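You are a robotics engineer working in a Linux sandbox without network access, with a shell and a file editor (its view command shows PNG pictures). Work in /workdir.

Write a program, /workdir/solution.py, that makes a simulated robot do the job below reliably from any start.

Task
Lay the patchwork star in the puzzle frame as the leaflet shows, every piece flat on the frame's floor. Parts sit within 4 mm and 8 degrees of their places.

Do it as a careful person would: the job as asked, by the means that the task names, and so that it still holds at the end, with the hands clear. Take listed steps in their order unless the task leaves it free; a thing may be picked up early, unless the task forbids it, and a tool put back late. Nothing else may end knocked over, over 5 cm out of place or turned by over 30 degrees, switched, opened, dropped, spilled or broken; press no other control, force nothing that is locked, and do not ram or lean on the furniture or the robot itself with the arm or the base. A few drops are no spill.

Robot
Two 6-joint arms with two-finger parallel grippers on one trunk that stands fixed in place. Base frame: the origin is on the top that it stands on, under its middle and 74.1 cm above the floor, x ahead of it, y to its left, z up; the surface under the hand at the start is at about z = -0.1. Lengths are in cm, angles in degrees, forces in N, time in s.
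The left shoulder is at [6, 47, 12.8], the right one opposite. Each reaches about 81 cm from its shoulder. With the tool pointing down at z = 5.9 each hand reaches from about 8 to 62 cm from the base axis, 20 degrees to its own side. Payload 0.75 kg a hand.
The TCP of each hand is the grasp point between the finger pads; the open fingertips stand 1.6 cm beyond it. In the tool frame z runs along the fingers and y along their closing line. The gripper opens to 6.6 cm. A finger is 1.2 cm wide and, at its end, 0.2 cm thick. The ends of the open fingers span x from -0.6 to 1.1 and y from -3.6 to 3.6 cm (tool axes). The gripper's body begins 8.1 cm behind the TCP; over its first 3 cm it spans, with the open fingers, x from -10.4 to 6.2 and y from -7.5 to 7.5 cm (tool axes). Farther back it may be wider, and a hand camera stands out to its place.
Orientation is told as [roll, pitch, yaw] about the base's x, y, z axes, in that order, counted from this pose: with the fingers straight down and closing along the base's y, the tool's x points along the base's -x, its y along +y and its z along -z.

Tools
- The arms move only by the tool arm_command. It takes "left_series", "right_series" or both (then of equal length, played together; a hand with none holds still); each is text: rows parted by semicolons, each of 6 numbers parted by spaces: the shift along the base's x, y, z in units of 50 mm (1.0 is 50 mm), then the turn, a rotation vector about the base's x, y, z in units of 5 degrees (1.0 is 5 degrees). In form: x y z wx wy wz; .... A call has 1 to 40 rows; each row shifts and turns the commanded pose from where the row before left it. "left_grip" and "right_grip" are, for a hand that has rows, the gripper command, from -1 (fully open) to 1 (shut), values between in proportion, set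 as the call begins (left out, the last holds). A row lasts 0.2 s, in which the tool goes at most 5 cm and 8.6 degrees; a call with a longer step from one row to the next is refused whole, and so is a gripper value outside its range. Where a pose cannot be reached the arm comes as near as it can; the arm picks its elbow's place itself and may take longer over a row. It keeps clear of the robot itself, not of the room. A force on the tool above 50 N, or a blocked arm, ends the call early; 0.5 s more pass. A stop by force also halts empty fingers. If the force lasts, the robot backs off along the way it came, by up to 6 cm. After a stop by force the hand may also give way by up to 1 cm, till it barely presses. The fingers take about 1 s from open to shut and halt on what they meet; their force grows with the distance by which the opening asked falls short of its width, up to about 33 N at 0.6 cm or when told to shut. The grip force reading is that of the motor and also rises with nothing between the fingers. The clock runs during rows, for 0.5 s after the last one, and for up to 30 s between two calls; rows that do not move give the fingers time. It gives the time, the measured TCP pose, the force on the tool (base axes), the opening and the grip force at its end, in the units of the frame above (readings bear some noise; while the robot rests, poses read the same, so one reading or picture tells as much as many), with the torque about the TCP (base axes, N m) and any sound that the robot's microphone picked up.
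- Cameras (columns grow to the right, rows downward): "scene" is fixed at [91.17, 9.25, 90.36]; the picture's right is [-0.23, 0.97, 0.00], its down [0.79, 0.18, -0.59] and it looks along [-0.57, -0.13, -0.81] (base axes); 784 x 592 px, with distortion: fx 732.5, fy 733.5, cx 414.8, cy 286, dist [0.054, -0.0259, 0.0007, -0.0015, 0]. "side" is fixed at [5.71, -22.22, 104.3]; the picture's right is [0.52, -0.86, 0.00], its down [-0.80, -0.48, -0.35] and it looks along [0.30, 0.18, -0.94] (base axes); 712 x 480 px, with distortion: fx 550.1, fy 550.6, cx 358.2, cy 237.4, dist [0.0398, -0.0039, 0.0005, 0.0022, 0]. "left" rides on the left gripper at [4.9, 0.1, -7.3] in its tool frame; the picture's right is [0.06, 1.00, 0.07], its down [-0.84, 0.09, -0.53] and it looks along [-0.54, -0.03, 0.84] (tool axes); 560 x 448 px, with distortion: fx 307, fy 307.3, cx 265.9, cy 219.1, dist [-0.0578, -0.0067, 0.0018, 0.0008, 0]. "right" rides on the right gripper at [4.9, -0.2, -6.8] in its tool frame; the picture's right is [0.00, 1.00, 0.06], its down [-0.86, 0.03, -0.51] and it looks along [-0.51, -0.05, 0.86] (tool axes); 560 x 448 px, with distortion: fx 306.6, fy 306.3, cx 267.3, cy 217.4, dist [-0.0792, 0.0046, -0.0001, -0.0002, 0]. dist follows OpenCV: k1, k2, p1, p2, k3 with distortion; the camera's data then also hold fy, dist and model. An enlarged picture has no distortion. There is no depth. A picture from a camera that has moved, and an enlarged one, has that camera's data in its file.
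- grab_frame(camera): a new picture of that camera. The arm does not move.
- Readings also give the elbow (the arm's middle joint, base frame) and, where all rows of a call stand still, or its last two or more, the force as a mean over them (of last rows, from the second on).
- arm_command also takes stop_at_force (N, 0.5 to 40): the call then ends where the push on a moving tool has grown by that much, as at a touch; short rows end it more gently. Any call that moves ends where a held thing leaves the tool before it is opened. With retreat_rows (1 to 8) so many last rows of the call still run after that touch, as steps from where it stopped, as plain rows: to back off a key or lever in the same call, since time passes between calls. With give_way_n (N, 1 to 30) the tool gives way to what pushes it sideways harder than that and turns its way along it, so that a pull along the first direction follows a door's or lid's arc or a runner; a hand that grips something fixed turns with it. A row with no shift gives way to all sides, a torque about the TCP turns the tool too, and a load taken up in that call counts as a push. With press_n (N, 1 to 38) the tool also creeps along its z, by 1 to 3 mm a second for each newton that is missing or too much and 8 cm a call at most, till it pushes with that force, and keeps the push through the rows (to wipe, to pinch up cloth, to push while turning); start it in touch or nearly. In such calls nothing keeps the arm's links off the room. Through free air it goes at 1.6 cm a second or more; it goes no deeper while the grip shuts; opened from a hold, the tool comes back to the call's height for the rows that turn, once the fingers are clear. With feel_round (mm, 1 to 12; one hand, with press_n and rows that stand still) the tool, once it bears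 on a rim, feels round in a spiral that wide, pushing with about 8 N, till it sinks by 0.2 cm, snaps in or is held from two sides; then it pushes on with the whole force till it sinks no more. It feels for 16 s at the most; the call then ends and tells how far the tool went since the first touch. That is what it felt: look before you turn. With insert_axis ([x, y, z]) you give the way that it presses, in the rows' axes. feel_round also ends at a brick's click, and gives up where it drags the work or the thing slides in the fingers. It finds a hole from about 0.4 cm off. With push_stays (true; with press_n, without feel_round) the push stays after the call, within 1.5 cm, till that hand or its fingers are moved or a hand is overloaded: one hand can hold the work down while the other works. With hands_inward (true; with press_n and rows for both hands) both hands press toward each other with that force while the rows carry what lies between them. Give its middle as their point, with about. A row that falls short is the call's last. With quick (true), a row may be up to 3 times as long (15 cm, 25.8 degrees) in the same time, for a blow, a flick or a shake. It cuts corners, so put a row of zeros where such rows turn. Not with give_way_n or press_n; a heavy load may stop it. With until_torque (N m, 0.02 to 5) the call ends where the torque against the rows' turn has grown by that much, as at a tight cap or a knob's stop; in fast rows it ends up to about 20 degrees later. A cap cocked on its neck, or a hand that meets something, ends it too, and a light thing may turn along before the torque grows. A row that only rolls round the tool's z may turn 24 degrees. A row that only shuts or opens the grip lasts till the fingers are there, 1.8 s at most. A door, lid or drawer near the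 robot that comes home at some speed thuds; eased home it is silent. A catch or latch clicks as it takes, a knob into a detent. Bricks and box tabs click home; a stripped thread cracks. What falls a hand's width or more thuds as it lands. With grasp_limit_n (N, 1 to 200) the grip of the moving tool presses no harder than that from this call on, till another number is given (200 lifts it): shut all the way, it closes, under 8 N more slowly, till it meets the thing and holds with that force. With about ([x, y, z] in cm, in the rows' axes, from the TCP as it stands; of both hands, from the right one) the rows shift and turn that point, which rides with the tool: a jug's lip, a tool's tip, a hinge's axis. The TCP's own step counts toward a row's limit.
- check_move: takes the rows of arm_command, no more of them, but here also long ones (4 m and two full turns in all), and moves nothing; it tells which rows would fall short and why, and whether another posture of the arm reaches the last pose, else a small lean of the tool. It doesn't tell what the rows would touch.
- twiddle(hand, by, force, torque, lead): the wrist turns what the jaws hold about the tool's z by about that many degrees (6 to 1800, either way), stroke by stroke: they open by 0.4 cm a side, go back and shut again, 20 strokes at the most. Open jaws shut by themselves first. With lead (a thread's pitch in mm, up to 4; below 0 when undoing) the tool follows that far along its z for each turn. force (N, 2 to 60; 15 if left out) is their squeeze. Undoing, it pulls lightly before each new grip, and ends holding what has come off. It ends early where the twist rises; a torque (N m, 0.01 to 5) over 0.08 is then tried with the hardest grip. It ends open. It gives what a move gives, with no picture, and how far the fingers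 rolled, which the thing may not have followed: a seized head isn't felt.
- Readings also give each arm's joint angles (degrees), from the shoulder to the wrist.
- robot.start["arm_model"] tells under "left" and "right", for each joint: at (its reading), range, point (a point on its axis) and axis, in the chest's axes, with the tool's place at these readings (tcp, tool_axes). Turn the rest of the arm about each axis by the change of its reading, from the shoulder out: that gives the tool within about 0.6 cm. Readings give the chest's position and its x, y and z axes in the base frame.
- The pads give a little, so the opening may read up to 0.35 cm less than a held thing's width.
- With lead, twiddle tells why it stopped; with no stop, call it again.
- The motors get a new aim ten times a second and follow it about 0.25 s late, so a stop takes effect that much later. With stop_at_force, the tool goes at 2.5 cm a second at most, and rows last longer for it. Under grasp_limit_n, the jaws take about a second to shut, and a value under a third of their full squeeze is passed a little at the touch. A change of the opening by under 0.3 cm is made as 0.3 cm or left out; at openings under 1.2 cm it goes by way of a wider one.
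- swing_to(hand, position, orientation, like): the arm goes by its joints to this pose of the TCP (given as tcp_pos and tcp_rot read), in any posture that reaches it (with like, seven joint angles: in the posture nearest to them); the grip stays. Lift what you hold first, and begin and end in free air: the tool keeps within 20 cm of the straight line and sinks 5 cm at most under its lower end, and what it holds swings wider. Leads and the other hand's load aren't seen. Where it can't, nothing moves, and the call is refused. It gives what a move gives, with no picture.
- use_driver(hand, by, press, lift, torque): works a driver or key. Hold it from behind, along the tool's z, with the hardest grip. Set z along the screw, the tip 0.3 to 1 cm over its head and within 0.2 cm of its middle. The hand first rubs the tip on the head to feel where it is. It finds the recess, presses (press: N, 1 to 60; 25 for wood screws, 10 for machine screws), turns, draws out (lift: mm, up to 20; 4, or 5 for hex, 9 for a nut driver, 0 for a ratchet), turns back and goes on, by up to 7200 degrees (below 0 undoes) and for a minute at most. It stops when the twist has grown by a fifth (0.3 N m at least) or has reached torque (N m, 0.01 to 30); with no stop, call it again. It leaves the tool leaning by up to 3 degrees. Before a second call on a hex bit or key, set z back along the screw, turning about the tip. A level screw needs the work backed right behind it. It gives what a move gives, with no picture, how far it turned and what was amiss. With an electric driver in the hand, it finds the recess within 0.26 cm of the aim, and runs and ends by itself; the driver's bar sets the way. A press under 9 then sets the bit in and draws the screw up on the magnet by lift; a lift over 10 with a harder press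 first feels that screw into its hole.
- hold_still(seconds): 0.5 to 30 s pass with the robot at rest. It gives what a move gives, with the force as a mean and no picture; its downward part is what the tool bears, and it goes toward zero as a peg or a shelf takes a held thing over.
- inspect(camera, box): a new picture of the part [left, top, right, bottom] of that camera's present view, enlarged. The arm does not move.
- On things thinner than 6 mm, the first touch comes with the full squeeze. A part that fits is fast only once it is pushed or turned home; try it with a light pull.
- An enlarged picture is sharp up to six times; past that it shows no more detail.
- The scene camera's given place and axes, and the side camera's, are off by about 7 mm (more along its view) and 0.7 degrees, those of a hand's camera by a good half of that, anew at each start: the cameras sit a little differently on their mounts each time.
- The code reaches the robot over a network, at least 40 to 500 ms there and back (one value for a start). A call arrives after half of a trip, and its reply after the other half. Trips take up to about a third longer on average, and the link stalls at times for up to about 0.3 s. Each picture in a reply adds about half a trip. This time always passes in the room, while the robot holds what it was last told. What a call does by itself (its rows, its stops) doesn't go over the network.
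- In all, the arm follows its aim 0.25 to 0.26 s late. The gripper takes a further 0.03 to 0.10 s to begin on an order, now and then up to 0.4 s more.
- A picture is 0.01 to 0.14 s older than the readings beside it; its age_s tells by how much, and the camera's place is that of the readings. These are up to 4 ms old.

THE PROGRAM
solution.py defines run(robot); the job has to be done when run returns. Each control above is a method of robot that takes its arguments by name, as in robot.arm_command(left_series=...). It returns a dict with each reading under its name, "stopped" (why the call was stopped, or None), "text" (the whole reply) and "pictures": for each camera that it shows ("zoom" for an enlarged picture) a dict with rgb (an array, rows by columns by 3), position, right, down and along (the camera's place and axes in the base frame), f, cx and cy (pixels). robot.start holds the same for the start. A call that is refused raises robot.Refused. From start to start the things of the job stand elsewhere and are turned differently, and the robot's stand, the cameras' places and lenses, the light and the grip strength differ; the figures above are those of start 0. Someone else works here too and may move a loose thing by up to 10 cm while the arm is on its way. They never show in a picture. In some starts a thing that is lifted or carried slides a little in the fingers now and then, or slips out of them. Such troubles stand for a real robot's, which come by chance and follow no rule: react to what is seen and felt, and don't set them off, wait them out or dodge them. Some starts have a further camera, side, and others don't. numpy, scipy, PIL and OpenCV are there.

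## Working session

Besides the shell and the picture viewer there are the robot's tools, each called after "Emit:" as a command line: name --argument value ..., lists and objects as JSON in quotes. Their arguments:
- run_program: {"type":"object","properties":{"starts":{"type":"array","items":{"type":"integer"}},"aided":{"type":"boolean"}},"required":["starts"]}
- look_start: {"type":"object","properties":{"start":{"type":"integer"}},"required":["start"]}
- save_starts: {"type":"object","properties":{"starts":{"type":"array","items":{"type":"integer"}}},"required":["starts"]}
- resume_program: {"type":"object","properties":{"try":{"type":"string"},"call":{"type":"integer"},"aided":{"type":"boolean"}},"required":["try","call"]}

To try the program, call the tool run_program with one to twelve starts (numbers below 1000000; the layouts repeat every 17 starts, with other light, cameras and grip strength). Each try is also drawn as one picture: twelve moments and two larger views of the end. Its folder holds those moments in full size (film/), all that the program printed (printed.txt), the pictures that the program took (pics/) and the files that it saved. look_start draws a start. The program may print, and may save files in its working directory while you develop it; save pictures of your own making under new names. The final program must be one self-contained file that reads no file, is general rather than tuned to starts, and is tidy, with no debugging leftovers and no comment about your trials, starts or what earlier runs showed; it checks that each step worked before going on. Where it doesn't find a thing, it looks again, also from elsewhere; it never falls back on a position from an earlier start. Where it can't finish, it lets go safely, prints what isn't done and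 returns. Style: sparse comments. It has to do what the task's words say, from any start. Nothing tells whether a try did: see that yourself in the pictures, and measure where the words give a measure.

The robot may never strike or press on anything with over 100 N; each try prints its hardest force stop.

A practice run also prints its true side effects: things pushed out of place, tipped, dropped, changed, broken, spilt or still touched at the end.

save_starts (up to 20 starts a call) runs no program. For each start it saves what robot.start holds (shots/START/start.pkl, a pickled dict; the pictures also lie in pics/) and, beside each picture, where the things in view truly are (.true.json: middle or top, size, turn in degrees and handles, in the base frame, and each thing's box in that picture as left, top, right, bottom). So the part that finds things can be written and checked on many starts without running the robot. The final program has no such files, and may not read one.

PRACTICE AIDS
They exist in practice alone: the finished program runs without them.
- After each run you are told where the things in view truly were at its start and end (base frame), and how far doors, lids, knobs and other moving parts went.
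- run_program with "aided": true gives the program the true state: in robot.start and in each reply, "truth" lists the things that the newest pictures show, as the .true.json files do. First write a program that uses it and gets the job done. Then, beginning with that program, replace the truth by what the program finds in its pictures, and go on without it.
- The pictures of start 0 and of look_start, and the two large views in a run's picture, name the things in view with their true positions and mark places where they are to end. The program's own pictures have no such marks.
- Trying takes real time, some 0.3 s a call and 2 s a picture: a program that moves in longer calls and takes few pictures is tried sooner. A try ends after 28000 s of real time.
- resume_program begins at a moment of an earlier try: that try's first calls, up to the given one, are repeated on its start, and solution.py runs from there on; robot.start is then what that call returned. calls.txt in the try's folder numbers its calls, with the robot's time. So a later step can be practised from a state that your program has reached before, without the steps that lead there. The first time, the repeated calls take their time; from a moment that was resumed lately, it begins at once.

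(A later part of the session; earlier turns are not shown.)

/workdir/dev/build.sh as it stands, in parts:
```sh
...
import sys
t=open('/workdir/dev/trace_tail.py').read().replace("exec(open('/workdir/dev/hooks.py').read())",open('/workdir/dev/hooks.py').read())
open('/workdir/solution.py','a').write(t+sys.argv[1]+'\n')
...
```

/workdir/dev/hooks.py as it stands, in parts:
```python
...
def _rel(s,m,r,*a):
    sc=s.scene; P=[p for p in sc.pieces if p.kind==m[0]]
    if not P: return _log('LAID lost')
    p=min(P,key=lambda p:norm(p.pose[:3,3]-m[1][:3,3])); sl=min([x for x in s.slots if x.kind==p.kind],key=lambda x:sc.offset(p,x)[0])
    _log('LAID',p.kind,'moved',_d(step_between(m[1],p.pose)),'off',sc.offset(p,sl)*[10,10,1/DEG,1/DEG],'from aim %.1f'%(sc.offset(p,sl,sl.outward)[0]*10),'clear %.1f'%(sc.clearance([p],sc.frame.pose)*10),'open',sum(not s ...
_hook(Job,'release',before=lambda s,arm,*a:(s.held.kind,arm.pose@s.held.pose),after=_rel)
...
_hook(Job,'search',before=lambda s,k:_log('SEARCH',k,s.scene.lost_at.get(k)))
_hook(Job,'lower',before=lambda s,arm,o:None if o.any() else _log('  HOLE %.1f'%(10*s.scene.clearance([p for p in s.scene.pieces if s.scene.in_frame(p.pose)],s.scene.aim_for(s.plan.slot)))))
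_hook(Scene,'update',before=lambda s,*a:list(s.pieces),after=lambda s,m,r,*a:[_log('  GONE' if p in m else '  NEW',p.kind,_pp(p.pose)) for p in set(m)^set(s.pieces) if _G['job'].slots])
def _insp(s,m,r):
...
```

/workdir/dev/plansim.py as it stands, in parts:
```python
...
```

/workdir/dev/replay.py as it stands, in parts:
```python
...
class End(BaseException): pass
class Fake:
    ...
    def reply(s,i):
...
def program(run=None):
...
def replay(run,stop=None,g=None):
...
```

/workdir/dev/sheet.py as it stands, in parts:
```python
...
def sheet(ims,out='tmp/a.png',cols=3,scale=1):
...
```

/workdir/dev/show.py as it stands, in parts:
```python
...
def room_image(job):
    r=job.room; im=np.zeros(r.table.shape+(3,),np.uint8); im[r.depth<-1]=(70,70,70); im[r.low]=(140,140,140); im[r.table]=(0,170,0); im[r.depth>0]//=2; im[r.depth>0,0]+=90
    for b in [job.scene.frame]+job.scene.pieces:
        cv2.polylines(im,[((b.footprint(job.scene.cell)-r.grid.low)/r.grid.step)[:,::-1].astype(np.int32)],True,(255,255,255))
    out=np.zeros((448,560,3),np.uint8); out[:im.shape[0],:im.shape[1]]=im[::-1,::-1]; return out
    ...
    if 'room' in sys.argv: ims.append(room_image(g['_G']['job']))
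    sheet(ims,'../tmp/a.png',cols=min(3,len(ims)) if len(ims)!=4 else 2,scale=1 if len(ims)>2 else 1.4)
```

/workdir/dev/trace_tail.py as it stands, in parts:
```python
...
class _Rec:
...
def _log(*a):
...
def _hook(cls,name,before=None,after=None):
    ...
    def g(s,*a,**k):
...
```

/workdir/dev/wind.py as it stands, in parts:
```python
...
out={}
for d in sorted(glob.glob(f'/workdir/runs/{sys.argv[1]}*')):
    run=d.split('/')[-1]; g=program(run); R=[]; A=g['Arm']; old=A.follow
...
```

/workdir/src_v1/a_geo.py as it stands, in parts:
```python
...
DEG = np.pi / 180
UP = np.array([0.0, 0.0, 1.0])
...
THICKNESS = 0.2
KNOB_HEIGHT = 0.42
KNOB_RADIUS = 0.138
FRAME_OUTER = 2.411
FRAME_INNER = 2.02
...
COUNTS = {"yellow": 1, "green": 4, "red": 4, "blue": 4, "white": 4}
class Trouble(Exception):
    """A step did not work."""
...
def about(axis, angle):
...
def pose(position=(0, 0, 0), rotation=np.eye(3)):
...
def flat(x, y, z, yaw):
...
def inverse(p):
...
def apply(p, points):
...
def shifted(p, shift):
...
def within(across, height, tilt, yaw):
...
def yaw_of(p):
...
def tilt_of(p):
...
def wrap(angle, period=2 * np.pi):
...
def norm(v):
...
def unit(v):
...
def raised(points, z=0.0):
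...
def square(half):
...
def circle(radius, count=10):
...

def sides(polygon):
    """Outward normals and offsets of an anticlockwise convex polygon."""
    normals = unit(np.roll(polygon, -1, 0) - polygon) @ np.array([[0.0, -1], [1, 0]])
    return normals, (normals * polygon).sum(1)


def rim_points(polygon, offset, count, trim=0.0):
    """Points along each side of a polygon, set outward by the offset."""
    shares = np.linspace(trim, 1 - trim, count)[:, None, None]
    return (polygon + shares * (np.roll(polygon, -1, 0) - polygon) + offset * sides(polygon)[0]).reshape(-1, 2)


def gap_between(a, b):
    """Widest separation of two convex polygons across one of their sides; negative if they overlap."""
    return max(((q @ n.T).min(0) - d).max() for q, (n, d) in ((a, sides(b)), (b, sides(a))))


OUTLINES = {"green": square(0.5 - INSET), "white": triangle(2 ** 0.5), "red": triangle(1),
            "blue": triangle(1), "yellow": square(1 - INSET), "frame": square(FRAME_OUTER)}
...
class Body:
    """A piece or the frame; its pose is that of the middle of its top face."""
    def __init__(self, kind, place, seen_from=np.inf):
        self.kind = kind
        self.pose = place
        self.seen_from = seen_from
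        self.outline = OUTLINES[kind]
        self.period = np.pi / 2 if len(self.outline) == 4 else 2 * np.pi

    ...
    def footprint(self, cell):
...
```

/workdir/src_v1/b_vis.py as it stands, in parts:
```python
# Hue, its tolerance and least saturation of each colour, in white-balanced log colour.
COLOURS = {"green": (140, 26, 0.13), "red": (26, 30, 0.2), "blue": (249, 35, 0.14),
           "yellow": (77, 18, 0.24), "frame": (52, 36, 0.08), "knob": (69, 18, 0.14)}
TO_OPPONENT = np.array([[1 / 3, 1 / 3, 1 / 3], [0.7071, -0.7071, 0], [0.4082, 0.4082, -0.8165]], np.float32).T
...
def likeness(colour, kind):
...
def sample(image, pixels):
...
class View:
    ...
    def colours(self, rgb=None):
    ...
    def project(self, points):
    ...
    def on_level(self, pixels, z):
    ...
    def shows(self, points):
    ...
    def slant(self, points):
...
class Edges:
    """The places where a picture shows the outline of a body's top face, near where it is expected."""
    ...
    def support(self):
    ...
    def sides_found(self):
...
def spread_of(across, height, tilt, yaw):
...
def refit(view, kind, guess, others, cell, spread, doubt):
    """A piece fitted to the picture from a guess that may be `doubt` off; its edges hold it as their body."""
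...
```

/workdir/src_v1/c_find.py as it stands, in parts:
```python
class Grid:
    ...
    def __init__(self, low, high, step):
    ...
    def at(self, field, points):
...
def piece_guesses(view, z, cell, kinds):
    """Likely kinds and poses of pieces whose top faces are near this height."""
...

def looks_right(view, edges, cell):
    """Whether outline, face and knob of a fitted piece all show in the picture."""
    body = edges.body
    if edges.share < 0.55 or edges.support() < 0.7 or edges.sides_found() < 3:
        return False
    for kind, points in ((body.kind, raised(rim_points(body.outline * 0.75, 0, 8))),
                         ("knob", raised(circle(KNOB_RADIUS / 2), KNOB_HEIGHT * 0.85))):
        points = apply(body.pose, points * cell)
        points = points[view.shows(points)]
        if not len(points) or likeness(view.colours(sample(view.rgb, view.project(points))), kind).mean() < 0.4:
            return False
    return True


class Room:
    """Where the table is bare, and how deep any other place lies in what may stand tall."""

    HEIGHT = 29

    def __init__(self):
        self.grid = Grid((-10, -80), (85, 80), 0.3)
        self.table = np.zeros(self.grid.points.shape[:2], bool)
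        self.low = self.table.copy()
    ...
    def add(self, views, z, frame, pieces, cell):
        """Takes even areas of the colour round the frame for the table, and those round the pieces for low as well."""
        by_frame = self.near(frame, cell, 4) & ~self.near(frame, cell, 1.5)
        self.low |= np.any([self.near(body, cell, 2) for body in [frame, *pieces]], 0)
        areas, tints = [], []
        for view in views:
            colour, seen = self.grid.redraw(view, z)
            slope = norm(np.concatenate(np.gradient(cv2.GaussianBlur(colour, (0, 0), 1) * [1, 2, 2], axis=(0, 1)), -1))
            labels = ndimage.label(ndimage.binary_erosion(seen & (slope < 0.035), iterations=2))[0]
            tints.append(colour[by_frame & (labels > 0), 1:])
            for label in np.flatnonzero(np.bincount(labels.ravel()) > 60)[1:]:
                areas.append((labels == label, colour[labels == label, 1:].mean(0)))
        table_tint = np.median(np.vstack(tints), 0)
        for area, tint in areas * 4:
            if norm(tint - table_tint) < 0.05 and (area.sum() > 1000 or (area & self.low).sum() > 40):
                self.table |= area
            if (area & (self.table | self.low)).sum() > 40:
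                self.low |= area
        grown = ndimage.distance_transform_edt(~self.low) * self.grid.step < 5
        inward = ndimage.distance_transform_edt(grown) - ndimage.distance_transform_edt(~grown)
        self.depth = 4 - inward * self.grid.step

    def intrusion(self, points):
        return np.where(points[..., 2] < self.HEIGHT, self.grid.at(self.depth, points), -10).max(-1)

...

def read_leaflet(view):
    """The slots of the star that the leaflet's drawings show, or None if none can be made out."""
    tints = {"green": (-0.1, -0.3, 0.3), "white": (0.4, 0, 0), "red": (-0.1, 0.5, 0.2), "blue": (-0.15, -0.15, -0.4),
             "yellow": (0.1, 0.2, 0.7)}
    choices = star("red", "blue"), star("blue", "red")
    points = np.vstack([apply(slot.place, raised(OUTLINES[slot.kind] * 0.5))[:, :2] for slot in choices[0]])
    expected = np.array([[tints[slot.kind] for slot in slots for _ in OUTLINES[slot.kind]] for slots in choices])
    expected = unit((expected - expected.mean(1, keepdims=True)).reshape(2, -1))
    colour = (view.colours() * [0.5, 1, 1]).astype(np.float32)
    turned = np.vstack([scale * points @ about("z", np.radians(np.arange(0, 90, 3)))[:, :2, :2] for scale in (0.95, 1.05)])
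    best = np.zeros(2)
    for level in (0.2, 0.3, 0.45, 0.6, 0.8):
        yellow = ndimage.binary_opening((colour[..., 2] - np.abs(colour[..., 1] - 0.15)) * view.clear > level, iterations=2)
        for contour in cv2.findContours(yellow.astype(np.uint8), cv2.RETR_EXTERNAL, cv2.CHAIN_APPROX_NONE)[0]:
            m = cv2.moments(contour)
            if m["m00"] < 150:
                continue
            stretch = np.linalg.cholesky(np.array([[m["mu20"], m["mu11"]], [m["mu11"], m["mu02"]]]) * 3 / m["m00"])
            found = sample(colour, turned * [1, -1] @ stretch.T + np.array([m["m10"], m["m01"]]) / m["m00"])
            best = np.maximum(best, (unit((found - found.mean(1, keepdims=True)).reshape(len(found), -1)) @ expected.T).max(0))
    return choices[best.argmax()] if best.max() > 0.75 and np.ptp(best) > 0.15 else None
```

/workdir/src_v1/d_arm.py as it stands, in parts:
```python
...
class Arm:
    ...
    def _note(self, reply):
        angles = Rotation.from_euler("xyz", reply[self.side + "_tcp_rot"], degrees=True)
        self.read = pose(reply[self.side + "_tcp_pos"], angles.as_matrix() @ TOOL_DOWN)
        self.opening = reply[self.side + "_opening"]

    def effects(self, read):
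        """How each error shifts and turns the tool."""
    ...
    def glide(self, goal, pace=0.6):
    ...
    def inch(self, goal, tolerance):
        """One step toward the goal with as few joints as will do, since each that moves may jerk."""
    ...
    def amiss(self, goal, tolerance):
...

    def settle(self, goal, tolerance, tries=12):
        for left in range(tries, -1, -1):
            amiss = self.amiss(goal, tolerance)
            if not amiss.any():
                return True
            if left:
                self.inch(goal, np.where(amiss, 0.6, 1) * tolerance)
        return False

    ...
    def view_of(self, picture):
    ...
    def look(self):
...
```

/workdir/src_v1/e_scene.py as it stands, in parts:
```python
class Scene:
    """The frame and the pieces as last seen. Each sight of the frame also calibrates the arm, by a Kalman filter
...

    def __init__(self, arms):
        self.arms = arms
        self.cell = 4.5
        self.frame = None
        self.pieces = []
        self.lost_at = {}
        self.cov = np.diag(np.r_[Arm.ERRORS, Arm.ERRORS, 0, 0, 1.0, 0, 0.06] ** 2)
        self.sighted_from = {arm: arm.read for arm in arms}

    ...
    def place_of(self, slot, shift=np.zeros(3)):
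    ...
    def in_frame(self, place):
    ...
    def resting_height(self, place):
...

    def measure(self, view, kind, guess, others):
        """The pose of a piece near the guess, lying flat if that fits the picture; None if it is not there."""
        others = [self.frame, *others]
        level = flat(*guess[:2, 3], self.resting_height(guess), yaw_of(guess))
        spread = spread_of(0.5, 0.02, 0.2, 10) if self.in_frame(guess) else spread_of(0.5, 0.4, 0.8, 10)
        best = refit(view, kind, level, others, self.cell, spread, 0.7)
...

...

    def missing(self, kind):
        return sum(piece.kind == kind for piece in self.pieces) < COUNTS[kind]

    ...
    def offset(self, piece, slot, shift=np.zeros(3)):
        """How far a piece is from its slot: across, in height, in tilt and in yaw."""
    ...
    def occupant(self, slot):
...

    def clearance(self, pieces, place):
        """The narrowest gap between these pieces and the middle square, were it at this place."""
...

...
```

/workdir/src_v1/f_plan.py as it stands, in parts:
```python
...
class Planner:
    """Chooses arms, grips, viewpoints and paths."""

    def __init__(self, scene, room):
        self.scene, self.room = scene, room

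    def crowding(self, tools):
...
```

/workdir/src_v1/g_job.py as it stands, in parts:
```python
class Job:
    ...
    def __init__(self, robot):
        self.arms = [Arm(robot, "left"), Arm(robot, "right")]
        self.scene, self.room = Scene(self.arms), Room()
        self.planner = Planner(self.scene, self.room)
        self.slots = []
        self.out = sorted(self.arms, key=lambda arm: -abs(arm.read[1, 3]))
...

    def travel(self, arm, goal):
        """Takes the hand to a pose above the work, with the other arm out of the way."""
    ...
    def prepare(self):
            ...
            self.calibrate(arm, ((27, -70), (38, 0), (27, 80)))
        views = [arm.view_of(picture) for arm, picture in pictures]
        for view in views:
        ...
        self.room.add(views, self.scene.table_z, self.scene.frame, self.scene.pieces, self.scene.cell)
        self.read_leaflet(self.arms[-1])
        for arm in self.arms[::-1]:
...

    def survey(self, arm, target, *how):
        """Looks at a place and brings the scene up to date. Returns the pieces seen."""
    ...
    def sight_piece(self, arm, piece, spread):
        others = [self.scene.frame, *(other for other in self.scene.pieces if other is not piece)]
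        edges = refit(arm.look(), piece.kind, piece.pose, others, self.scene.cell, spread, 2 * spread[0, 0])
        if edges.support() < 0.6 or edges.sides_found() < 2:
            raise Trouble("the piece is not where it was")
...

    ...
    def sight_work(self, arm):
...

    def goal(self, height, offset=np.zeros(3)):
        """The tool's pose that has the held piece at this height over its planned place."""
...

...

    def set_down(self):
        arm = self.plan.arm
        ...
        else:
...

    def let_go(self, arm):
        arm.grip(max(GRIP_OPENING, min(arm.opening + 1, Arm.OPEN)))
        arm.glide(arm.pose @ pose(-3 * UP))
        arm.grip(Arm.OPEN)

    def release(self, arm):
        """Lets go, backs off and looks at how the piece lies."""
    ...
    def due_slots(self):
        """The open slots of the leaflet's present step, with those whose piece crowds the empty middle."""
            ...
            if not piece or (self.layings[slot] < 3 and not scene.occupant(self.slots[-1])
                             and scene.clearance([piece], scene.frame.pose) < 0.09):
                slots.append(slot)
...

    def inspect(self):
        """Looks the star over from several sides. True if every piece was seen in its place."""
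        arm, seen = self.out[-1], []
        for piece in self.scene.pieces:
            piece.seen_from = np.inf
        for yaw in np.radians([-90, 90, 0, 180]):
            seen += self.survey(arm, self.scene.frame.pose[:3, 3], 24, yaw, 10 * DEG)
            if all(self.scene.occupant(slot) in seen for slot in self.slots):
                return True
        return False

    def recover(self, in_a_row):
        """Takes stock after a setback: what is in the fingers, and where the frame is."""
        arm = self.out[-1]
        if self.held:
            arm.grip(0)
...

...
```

View /workdir/tmp/a.png

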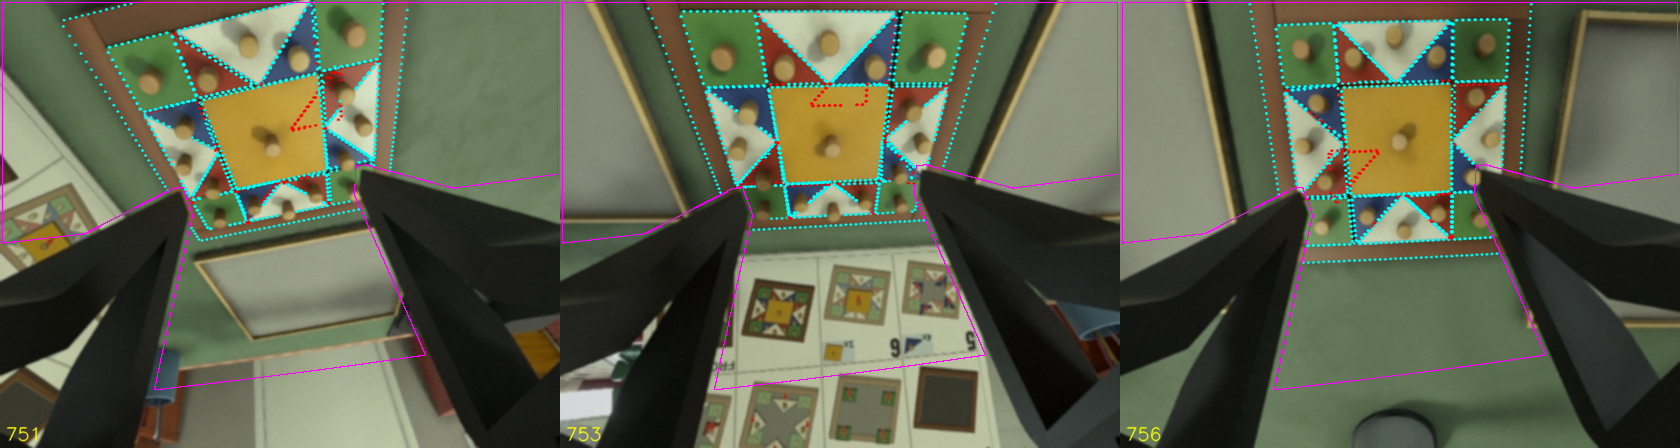

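```bash
cd /workdir && cat > dev/ed.py <<'E'
def edit(p,*pairs):
    p='/workdir/'+p; s=open(p).read()
    for pr in pairs:
        if len(pr)==3:
            a=s.index(pr[0]); b=s.index(pr[1],a) if pr[1] else len(s); s=s[:a]+pr[2]+s[b:]
        else:
            assert s.count(pr[0])==1,(s.count(pr[0]),pr[0]); s=s.replace(*pr)
    open(p,'w').write(s)
E
cd dev && python - <<'E'
from ed import edit
edit('src/a_geo.py',('def sides(','def rim_points','''def sides(polygon):
    """Outward normals and offsets of an anticlockwise convex polygon."""
    normals = unit(np.roll(polygon, -1, -2) - polygon) @ np.array([[0.0, -1], [1, 0]])
    return normals, (normals * polygon).sum(-1)


'''),('''    return max(((q @ n.T).min(0) - d).max() for q, (n, d) in ((a, sides(b)), (b, sides(a))))
''','''    pairs = (a, *sides(b)), (b, *sides(a))
    return np.maximum(*[((q @ np.swapaxes(n, -1, -2)).min(-2) - d).max(-1) for q, n, d in pairs])
'''))
edit('src/b_vis.py',('"red": (26, 30, 0.2)','"red": (28, 33, 0.2)'),('"knob": (69, 18, 0.14)','"knob": (64, 28, 0.13)'))
edit('src/c_find.py',('def looks_right','class Room','''def coloured_right(view, body, cell):
    """Whether the picture has the colours of a piece's face and knob where they belong."""
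    for kind, points in ((body.kind, raised(rim_points(body.outline * 0.75, 0, 8))),
                         ("knob", raised(circle(KNOB_RADIUS / 2), KNOB_HEIGHT * 0.85))):
        points = apply(body.pose, points * cell)
        points = points[view.shows(points)]
        if not len(points) or likeness(view.colours(sample(view.rgb, view.project(points))), kind).mean() < 0.4:
            return False
    return True


'''))
edit('src/d_arm.py',('''        self.opening = reply[self.side + "_opening"]
''','''        self.opening = reply[self.side + "_opening"]
        self.pressing = reply[self.side + "_wrist_force"][2] > 4.5
'''),('''    def settle(self, goal, tolerance, tries=12):
        for left in range(tries, -1, -1):
''','''    def settle(self, goal, tolerance, tries=12):
        """Inches up to the goal, but no deeper than where the hand bears on something."""
        for left in range(tries, -1, -1):
            if self.pressing:
                goal = shifted(goal, UP * max(self.pose[2, 3] + 0.1 - goal[2, 3], 0))
'''))
edit('src/e_scene.py',('    def measure(','    def missing(','''    def around(self, piece):
        return [self.frame, *(other for other in self.pieces if other is not piece)]

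    def measure(self, view, piece):
        """The pose of a piece near where it is thought to be, lying flat if that fits the picture; else None."""
        guess, others = piece.pose, self.around(piece)
        level = flat(*guess[:2, 3], self.resting_height(guess), yaw_of(guess))
        spread = spread_of(0.5, 0.02, 0.2, 10) if self.in_frame(guess) else spread_of(0.5, 0.4, 0.8, 10)
        best = refit(view, piece.kind, level, others, self.cell, spread, 0.7)
        unmoved = self.in_frame(guess) and piece in self.pieces and norm(best.body.pose[:3, 3] - guess[:3, 3]) < 0.15
        for start, spread, doubt in ((level, spread, 1.5), (guess, spread_of(0.5, 0.5, 12, 10), 0.8)):
            if best.support() < (0.6 if unmoved else 0.85):
                other = refit(view, piece.kind, start, others, self.cell, spread, doubt)
                if other.support() > best.support() + 0.12:
                    best = other
        sure = best.support() > 0.6 if unmoved else best.support() > 0.72 and best.sides_found() > 2
        return best.body.pose if sure and best.share > 0.55 and coloured_right(view, best.body, self.cell) else None

    def visibility(self, view, piece):
        knob = apply(piece.pose, [UP * KNOB_HEIGHT * self.cell])
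        if view.slant(knob)[0] > 50 * DEG or not view.shows(knob)[0]:
            return 0
        return Edges(view, piece, [self.frame, *self.pieces], self.cell, 1).share

    def update(self, view, kinds=()):
        """Measures the pieces in plain sight, forgets those that are gone and looks for the missing ones.
        Returns the pieces that it saw."""
        seen = []
        for piece in list(self.pieces):
            distance, share = norm(piece.pose[:3, 3] - view.pose[:3, 3]), self.visibility(view, piece)
            if share < 0.55 or distance > 1.4 * piece.seen_from:
                continue
            found = self.measure(view, piece)
            if found is not None:
                piece.pose, piece.seen_from, piece.misses = found, distance, 0
                seen.append(piece)
            elif share > 0.7:
                piece.misses += 1 if coloured_right(view, piece, self.cell) else 2
            if piece.misses > 1:
                self.pieces.remove(piece)
                self.lost_at[piece.kind] = piece.pose[:3, 3]
        wanted = [kind for kind in COUNTS if kind in kinds or self.missing(kind)]
        for kind, guess in piece_guesses(view, self.table_z + 0.35 * self.cell, self.cell, wanted):
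            guess = pose(view.on_level(view.project(guess[None, :3, 3]), self.resting_height(guess))[0], guess[:3, :3])
            found = None if self.taken(guess) else self.measure(view, Body(kind, guess))
            if found is not None and not self.taken(found):
                seen.append(Body(kind, found, norm(found[:3, 3] - view.pose[:3, 3])))
                self.pieces.append(seen[-1])
        return seen

    def take_stock(self, views):
        """Finds the pieces, keeping those on which two views agree."""
        for view in views:
            self.update(view, COUNTS)
        self.pieces = [piece for piece in self.pieces if sum(
            self.visibility(view, piece) > 0.55 and self.measure(view, piece) is not None for view in views) > 1]

    def taken(self, place):
        return any(norm(piece.pose[:2, 3] - place[:2, 3]) < 0.4 * self.cell for piece in self.pieces)

'''),('    def clearance(',None,'''    def clearance(self, piece):
        """The gap between a piece and the place of the middle square."""
        return gap_between(piece.footprint(self.cell), Body("yellow", self.frame.pose).footprint(self.cell))

    def entry(self, slot):
        """Where a piece goes down on its way into the slot: amid the room that its neighbours leave."""
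        steps = np.linspace(-1, 1, 9)
        trials = np.array(list(product(steps, steps, steps[::2])))
        places = self.place_of(slot, slot.outward + slot.offset) @ pose(trials * (0.12, 0.12, 0), about("z", trials[:, 2] * DEG))
        outlines = OUTLINES[slot.kind] * self.cell @ np.swapaxes(places[:, :2, :2], 1, 2) + places[:, None, :2, 3]
        gaps = np.full(len(trials), 0.5)
        for piece in self.pieces:
            gaps = np.minimum(gaps, gap_between(outlines, piece.footprint(self.cell)))
        return places[np.argmax(gaps - 0.03 * norm(trials) ** 2)]

    def home(self, slot):
        return self.place_of(slot, slot.outward) if slot.outward.any() else self.entry(slot)


'''))
edit('src/a_geo.py',("        self.seen_from = seen_from\n","        self.seen_from = seen_from\n        self.misses = 0\n"))
edit('src/g_job.py',('''        for view in views:
            self.scene.update(view, COUNTS)
''','''        self.scene.take_stock(views)
'''),('''        others = [self.scene.frame, *(other for other in self.scene.pieces if other is not piece)]
        edges = refit(arm.look(), piece.kind, piece.pose, others, self.scene.cell, spread, 2 * spread[0, 0])
''','''        edges = refit(arm.look(), piece.kind, piece.pose, self.scene.around(piece), self.scene.cell, spread, 2 * spread[0, 0])
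'''),('    def goal(','    def set_down(','''    def goal(self, height, home=False):
        """The tool's pose that has the held piece at this height over where it goes down, or over its home."""
        place, slot = self.plan.place, self.plan.slot
        if slot:
            aim = self.scene.home(slot) if home else self.scene.entry(slot)
            yaw = yaw_of(place) - yaw_of(aim)
            place = aim @ flat(0, 0, 0, yaw - wrap(yaw, self.held.period))
        return shifted(place, height * UP) @ inverse(self.held.pose)

    def lay(self):
        """Lowers the piece clear of its neighbours, then slides it home just above the frame's floor."""
        arm, slot = self.plan.arm, self.plan.slot
        if arm.amiss(self.goal(0, home=True), within(0.9, 0.4, 5, 14)).any():
            self.travel(arm, self.goal(self.CARRY))
            self.sight_work(arm)
            arm.settle(self.goal(self.CARRY - 0.6), within(0.2, 0.4, 1.5, 1))
            arm.glide(self.goal(THICKNESS * self.scene.cell + 0.8))
            self.sight_work(arm)
            self.lower(arm, tight=not slot.offset.any())
        if slot.offset.any():
            arm.settle(self.goal(0.17, home=True), within(0.07, 0.13, 1.5, 0.7), 8)
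        arm.settle(self.goal(0.1, home=True), within(0.25, 0.16, 3, 3), 3)
        self.layings[slot] += 1
        self.release(arm)

    def lower(self, arm, tight):
        """Takes the piece down past its neighbours' edges; lifts and aims it anew if it comes to rest on one."""
        rim, exact = THICKNESS * self.scene.cell, 0.05 if tight else 0.1
        for _ in range(6):
            arm.settle(self.goal(rim + (0.2 if tight else 0.3)), within(exact, 0.13, 0.9, 0.6), 20)
            arm.inch(self.goal(rim - 0.25), within(exact, 0.15, 1.2, 0.5))
            arm.settle(self.goal(0.25), within(0.15, 0.18, 1.5, 0.8), 4)
            if tight:
                self.sight_work(arm)
            piece = arm.pose @ self.held.pose
            heights = apply(piece, raised(self.held.outline) * self.scene.cell)[:, 2] - self.scene.resting_height(piece)
            if heights.mean() < 0.6 * rim and heights.max() < rim - 0.15:
                return
            arm.settle(self.goal(rim + 0.5), within(0.2, 0.2, 1.5, 1), 5)
            self.sight_work(arm)
        raise Trouble("the piece does not go down into its place")

'''),('''        arm.glide(arm.pose @ pose(-3 * UP))
''','''        above = shifted(arm.pose, 3.3 * UP)
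        arm.glide(above)
        arm.settle(above, within(1, 1, 5, 5), 3)
'''),("scene.clearance([piece], scene.frame.pose)","scene.clearance(piece)"),
('    def inspect(','    def recover(','''    def inspect(self):
        """Looks the star over closely. True if every piece was seen in its place."""
        scene, arm = self.scene, self.out[-1]
        unseen = [scene.occupant(slot) for slot in self.slots]
        for piece in unseen:
            piece.seen_from = np.inf
        for index in range(10):
            target = 0.7 * unseen[0].pose[:3, 3] + 0.3 * scene.frame.pose[:3, 3]
            seen = self.survey(arm, target, 19, index * 100 * DEG, 10 * DEG)
            unseen = [piece for piece in unseen if piece not in seen]
            if self.due_slots() or not unseen:
                return not self.due_slots()
        raise Trouble("not every piece could be checked")

'''))
edit('dev/hooks.py',("sc.clearance([p],sc.frame.pose)","sc.clearance(p)"),("_hook(Job,'lower'","_hook(Scene,'update'","""def _hole(s): return 10*min([gap_between(Body(s.held.kind,s.scene.entry(s.plan.slot)).footprint(s.scene.cell),p.footprint(s.scene.cell)) for p in s.scene.pieces])
_hook(Job,'lower',before=lambda s,arm,tight:_log('  HOLE %.1f'%_hole(s)) if tight else _log('  gap %.1f'%_hole(s)))
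_hook(Arm,'settle',before=lambda s,g,t,n=0:_log('BLOCKED') if n==5 else None)
"""))
E
cd .. && dev/build.sh dev && cat > dev/prep.py <<'E'
import sys,glob
from replay import *
from show import room_image
from sheet import sheet
ims=[]
for d in sorted(glob.glob(f'/workdir/runs/{sys.argv[1]}*')):
    run=d.split('/')[-1]; g=program(); S=g['Scene']
    def ts(s,views):
        for v in views: s.update(v,g['COUNTS'])
        n=[sum(s.visibility(v,p)>0.55 and s.measure(v,p) is not None for v in views) for p in s.pieces]
        print(run,len(n),sorted(int(k) for k in n),[(p.kind,g['_pp'](p.pose)) for p,k in zip(s.pieces,n) if k<2]); s.pieces=[p for p,k in zip(s.pieces,n) if k>1]
    S.take_stock=ts
    def b(s): raise End()
    g['Job'].build=b; g['Job'].withdraw=lambda s:None
    old=g['read_leaflet']
    def rl(v):
        r=old(v); im=v.rgb.astype(np.uint8).copy(); cv2.putText(im,run+' '+(r[8].kind if r else 'none'),(5,440),0,.8,(255,255,0),2)
        if 'leaf' in sys.argv: ims.append(im)
        return r
    g['read_leaflet']=rl
    replay(run,None,g)
    if 'room' in sys.argv: ims.append(room_image(g['_G']['job']))
if ims: sheet(ims,'../tmp/a.png',cols=4,scale=0.75)
E
cd dev && rm -f ../tmp/a.png && python prep.py 016 leaf room
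```

```text
1598 solution.py
016_start0 17 [3, 3, 3, 3, 3, 3, 3, 3, 3, 4, 4, 4, 4, 5, 5, 5, 6] []
016_start12 20 [1, 2, 2, 2, 2, 2, 3, 3, 3, 3, 3, 4, 4, 4, 4, 5, 5, 6, 7, 7] [('white', '(61.69 -28.09 0.15 y6 t0.3)')]
016_start13 20 [1, 1, 1, 2, 2, 3, 3, 3, 3, 3, 3, 3, 3, 3, 4, 4, 4, 4, 4, 5] [('blue', '(11.47 20.90 0.35 y-34 t0.1)'), ('white', '(56.18 20.12 0.52 y-86 t0.0)'), ('red', '(-4.62 -60.79 0.35 y1 t0.0)')]
016_start14 19 [0, 2, 2, 3, 3, 3, 3, 3, 3, 4, 4, 4, 4, 4, 4, 5, 5, 5, 5] [('red', '(29.14 10.20 2.04 y-87 t0.0)')]
016_start15 20 [1, 2, 2, 2, 2, 2, 2, 2, 3, 3, 3, 3, 4, 4, 4, 4, 4, 5, 5, 6] [('yellow', '(64.85 -26.99 0.97 y6 t5.4)')]
016_start4 17 [2, 3, 3, 3, 3, 3, 3, 3, 3, 3, 3, 3, 4, 4, 4, 4, 6] []
```

View /workdir/tmp/a.png

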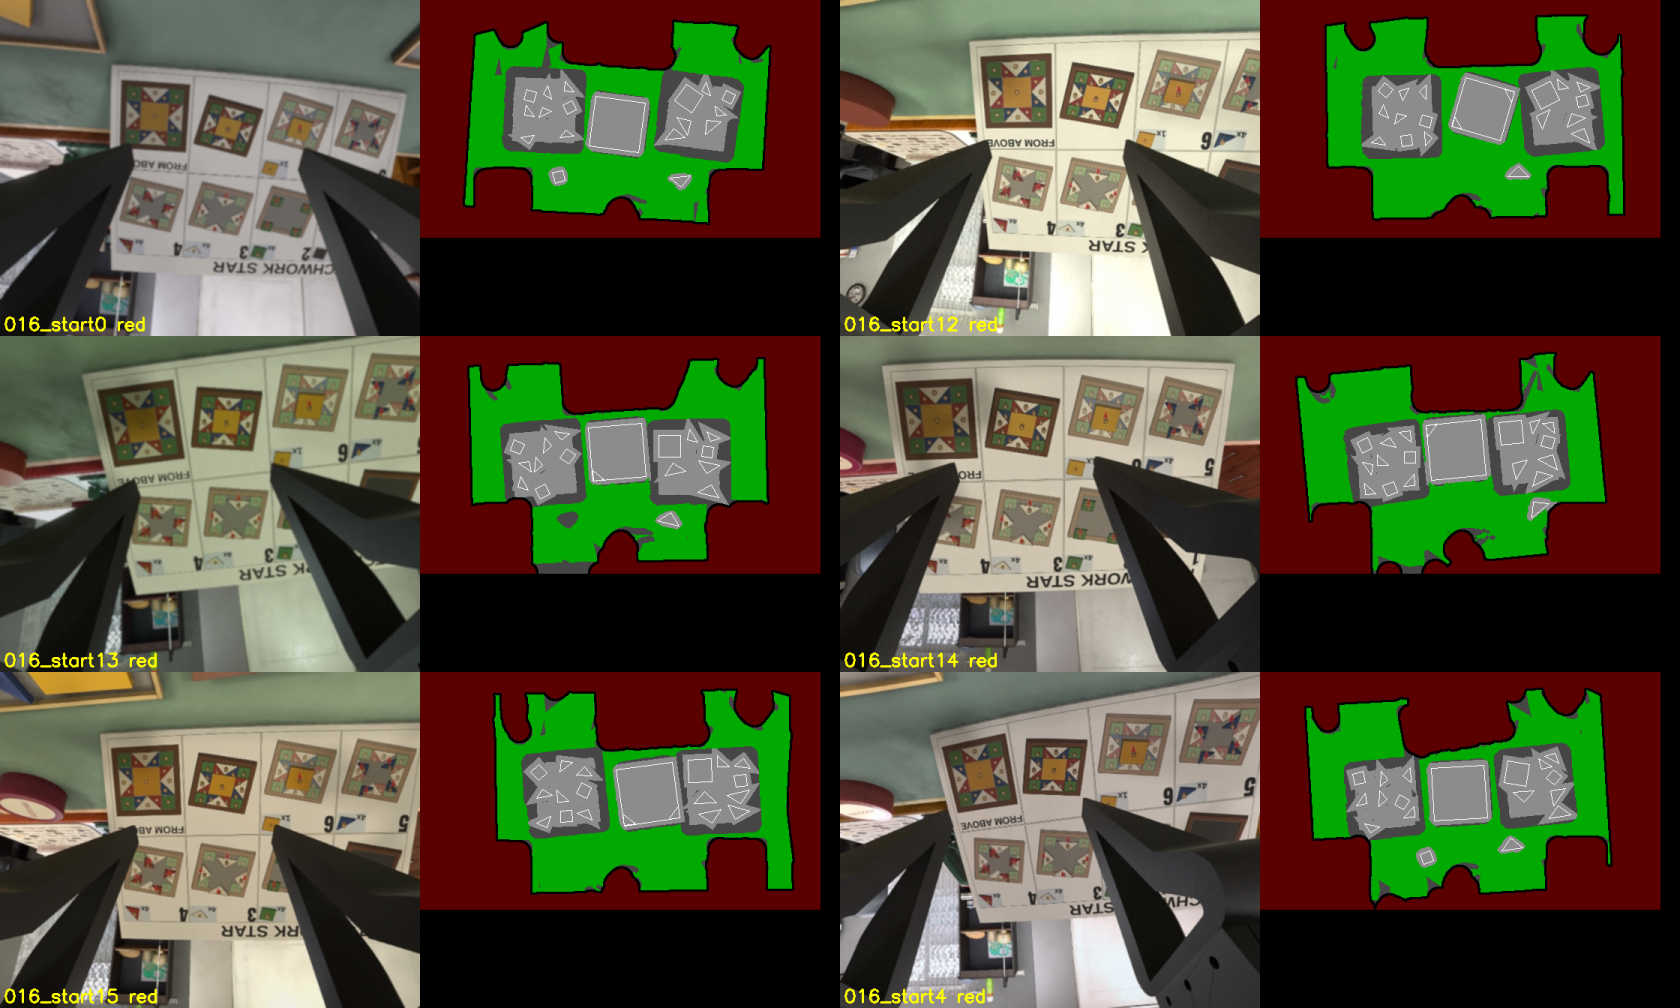

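```bash
cd /workdir/dev && python - <<'E'
from ed import edit
edit('src/c_find.py',('def coloured_right','class Room','''def coloured_right(view, body, cell):
    """Whether the picture has the colours of a piece's face and knob where they belong."""
    found = []
    for kind, points in ((body.kind, raised(rim_points(body.outline * 0.75, 0, 8))),
                         ("knob", raised(circle(KNOB_RADIUS / 2), KNOB_HEIGHT * 0.85))):
        points = apply(body.pose, points * cell)
        colours = view.colours(sample(view.rgb, view.project(points)))[view.shows(points)]
        if not len(colours) or likeness(colours, kind).mean() < 0.4:
            return False
        found.append(np.median(colours, 0))
    return norm(found[0] - found[1]) > 0.12


'''),('''    def intrusion(''','''    def rules_out(self, place):
        return self.low.any() and self.grid.at(self.depth, place[:3, 3]) > 1

    def intrusion('''))
edit('src/e_scene.py',("    def __init__(self, arms):\n        self.arms = arms\n","    def __init__(self, arms):\n        self.arms = arms\n        self.room = Room()\n"),
('    def take_stock(','    def missing(','''    def take_stock(self, views):
        """Finds the pieces and maps the room round those on which two views agree."""
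        for view in views:
            self.update(view, COUNTS)
        sure = [piece for piece in self.pieces
                if sum(self.visibility(view, piece) > 0.55 and self.measure(view, piece) is not None for view in views) > 1]
        self.room.add(views, self.table_z, self.frame, sure, self.cell)
        self.pieces = [piece for piece in self.pieces if not self.room.rules_out(piece.pose)]

    def taken(self, place):
        """Whether something else is already where a piece seems to be."""
        x, y, z = apply(inverse(self.frame.pose), place[:3, 3]) / self.cell
        in_wall = FRAME_INNER - 0.2 < max(abs(x), abs(y)) < FRAME_OUTER + 0.2 and z < 0.12 - 0.2 * tilt_of(place)
        return (in_wall or self.room.rules_out(place)
                or any(norm(piece.pose[:3, 3] - place[:3, 3]) < 0.4 * self.cell for piece in self.pieces))

'''))
edit('src/f_plan.py',("    def __init__(self, scene, room):\n        self.scene, self.room = scene, room\n","    def __init__(self, scene):\n        self.scene, self.room = scene, scene.room\n"))
edit('src/g_job.py',("        self.scene, self.room = Scene(self.arms), Room()\n        self.planner = Planner(self.scene, self.room)\n","        self.scene = Scene(self.arms)\n        self.planner = Planner(self.scene)\n"),
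('        views = [arm.view_of(picture) for arm','        self.read_leaflet(self.arms[-1])','        self.scene.take_stock([arm.view_of(picture) for arm, picture in pictures])\n'))
edit('dev/show.py',("r=job.room","r=job.planner.room"))
edit('dev/prep.py',("    def ts(s,views):","    def b(s)",""),("    if 'room' in","    print(run,g['Counter'](p.kind for p in g['_G']['job'].scene.pieces)==g['COUNTS'])\n    if 'room' in"))
E
cd .. && dev/build.sh dev && cd dev && python prep.py 016 && python plansim.py 016_start12 | tail -4
```

```text
1608 solution.py
016_start0 True
016_start12 True
016_start13 False
016_start14 True
016_start15 True
016_start4 True
green right (44.64 -48.73 0.40 y15 t0.0) (45.67 -16.80 1.34 y-16 t0.0) True 0.35 0.2s onward 0.00 True 0.3s
Traceback (most recent call last):
  File "/workdir/dev/plansim.py", line 16, in <module>
    p.piece.pose=sc.aim_for(p.slot) if p.slot else p.place; sc.pieces.append(p.piece)
                 ^^^^^^^^^^
AttributeError: 'Scene' object has no attribute 'aim_for'
```

```bash
cd /workdir/dev && sed -i 's/aim_for/home/' plansim.py && python plansim.py 016_start12 | tail -3; python prep.py 016_start13; tail -19 ../tmp/trace.txt | cut -c1-100
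```

```text
blue right (26.00 1.00 -0.06 y0 t0.0) (45.59 -4.38 1.34 y74 t0.0) True 0.55 0.0s onward 0.03 True 0.3s
yellow right (47.09 -34.12 0.40 y25 t0.1) (41.35 -8.99 1.34 y-16 t0.0) True 0.29 0.0s onward 0.00 True 0.3s
0.006104230880737305
016_start13 False
[58 176s]     green (22.81 31.17 0.80 y28 t0.1) vs truth [ 0.21  0.17 -0.07] 0.6 tilt 0
[58 176s]     red (25.66 39.14 0.69 y-105 t0.0) vs truth [ 0.26  0.17 -0.18] 0.0 tilt 0
[58 176s]     green (40.60 41.26 0.70 y69 t0.2) vs truth [18.   10.26 -0.17] 42.2 tilt 0
[58 176s]     green (36.91 21.10 0.70 y55 t0.0) vs truth [ 0.31  0.4  -0.17] 0.5 tilt 0
[58 176s]     red (33.31 37.62 0.69 y99 t0.1) vs truth [ 0.29  0.32 -0.18] 0.4 tilt 0
[58 176s]     red (33.52 33.07 0.64 y38 t0.0) vs truth [ 0.34  0.28 -0.24] -0.1 tilt 0
[58 176s]     blue (45.50 23.38 0.70 y-53 t0.0) vs truth [ 0.41  0.42 -0.18] 0.5 tilt 0
[58 176s]     blue (41.21 29.47 0.62 y40 t0.0) vs truth [ 0.42  0.38 -0.25] 0.8 tilt 0
[58 176s]     blue (11.47 20.90 0.35 y-34 t0.1) vs truth [ 0.37  0.08 -0.03] 0.6 tilt 0
[58 176s]     white (11.49 -19.62 0.78 y122 t0.1) vs truth [0.89 0.11 0.41] 0.5 tilt 0
[58 176s]     yellow (40.97 -19.62 1.00 y0 t0.1) vs truth [0.77 0.28 0.13] 0.4 tilt 0
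[58 176s]     white (31.43 -21.75 0.88 y147 t0.2) vs truth [0.82 0.28 0.01] 0.8 tilt 0
[58 176s]     white (32.87 -35.24 0.82 y-56 t0.1) vs truth [ 0.88  0.29 -0.05] 0.1 tilt 0
[58 176s]     white (22.89 -35.66 0.89 y120 t0.0) vs truth [0.8  0.21 0.02] 0.2 tilt 0
[58 176s]     green (38.67 -34.83 0.78 y-8 t0.2) vs truth [  2.07 -55.53  -0.09] 26.7 tilt 0
[58 176s]     red (44.68 -36.81 0.55 y-71 t0.0) vs truth [ 1.09  0.35 -0.32] 0.1 tilt 0
[58 176s]     blue (44.66 -28.53 0.63 y-103 t0.1) vs truth [ 0.99  0.41 -0.24] 0.1 tilt 0
[58 176s]     blue (12.13 19.47 1.26 y-30 t0.1) vs truth [ 1.03 -1.35  0.89] 4.8 tilt 0
[58 176s] real 18 cpu 19 pics 27
```

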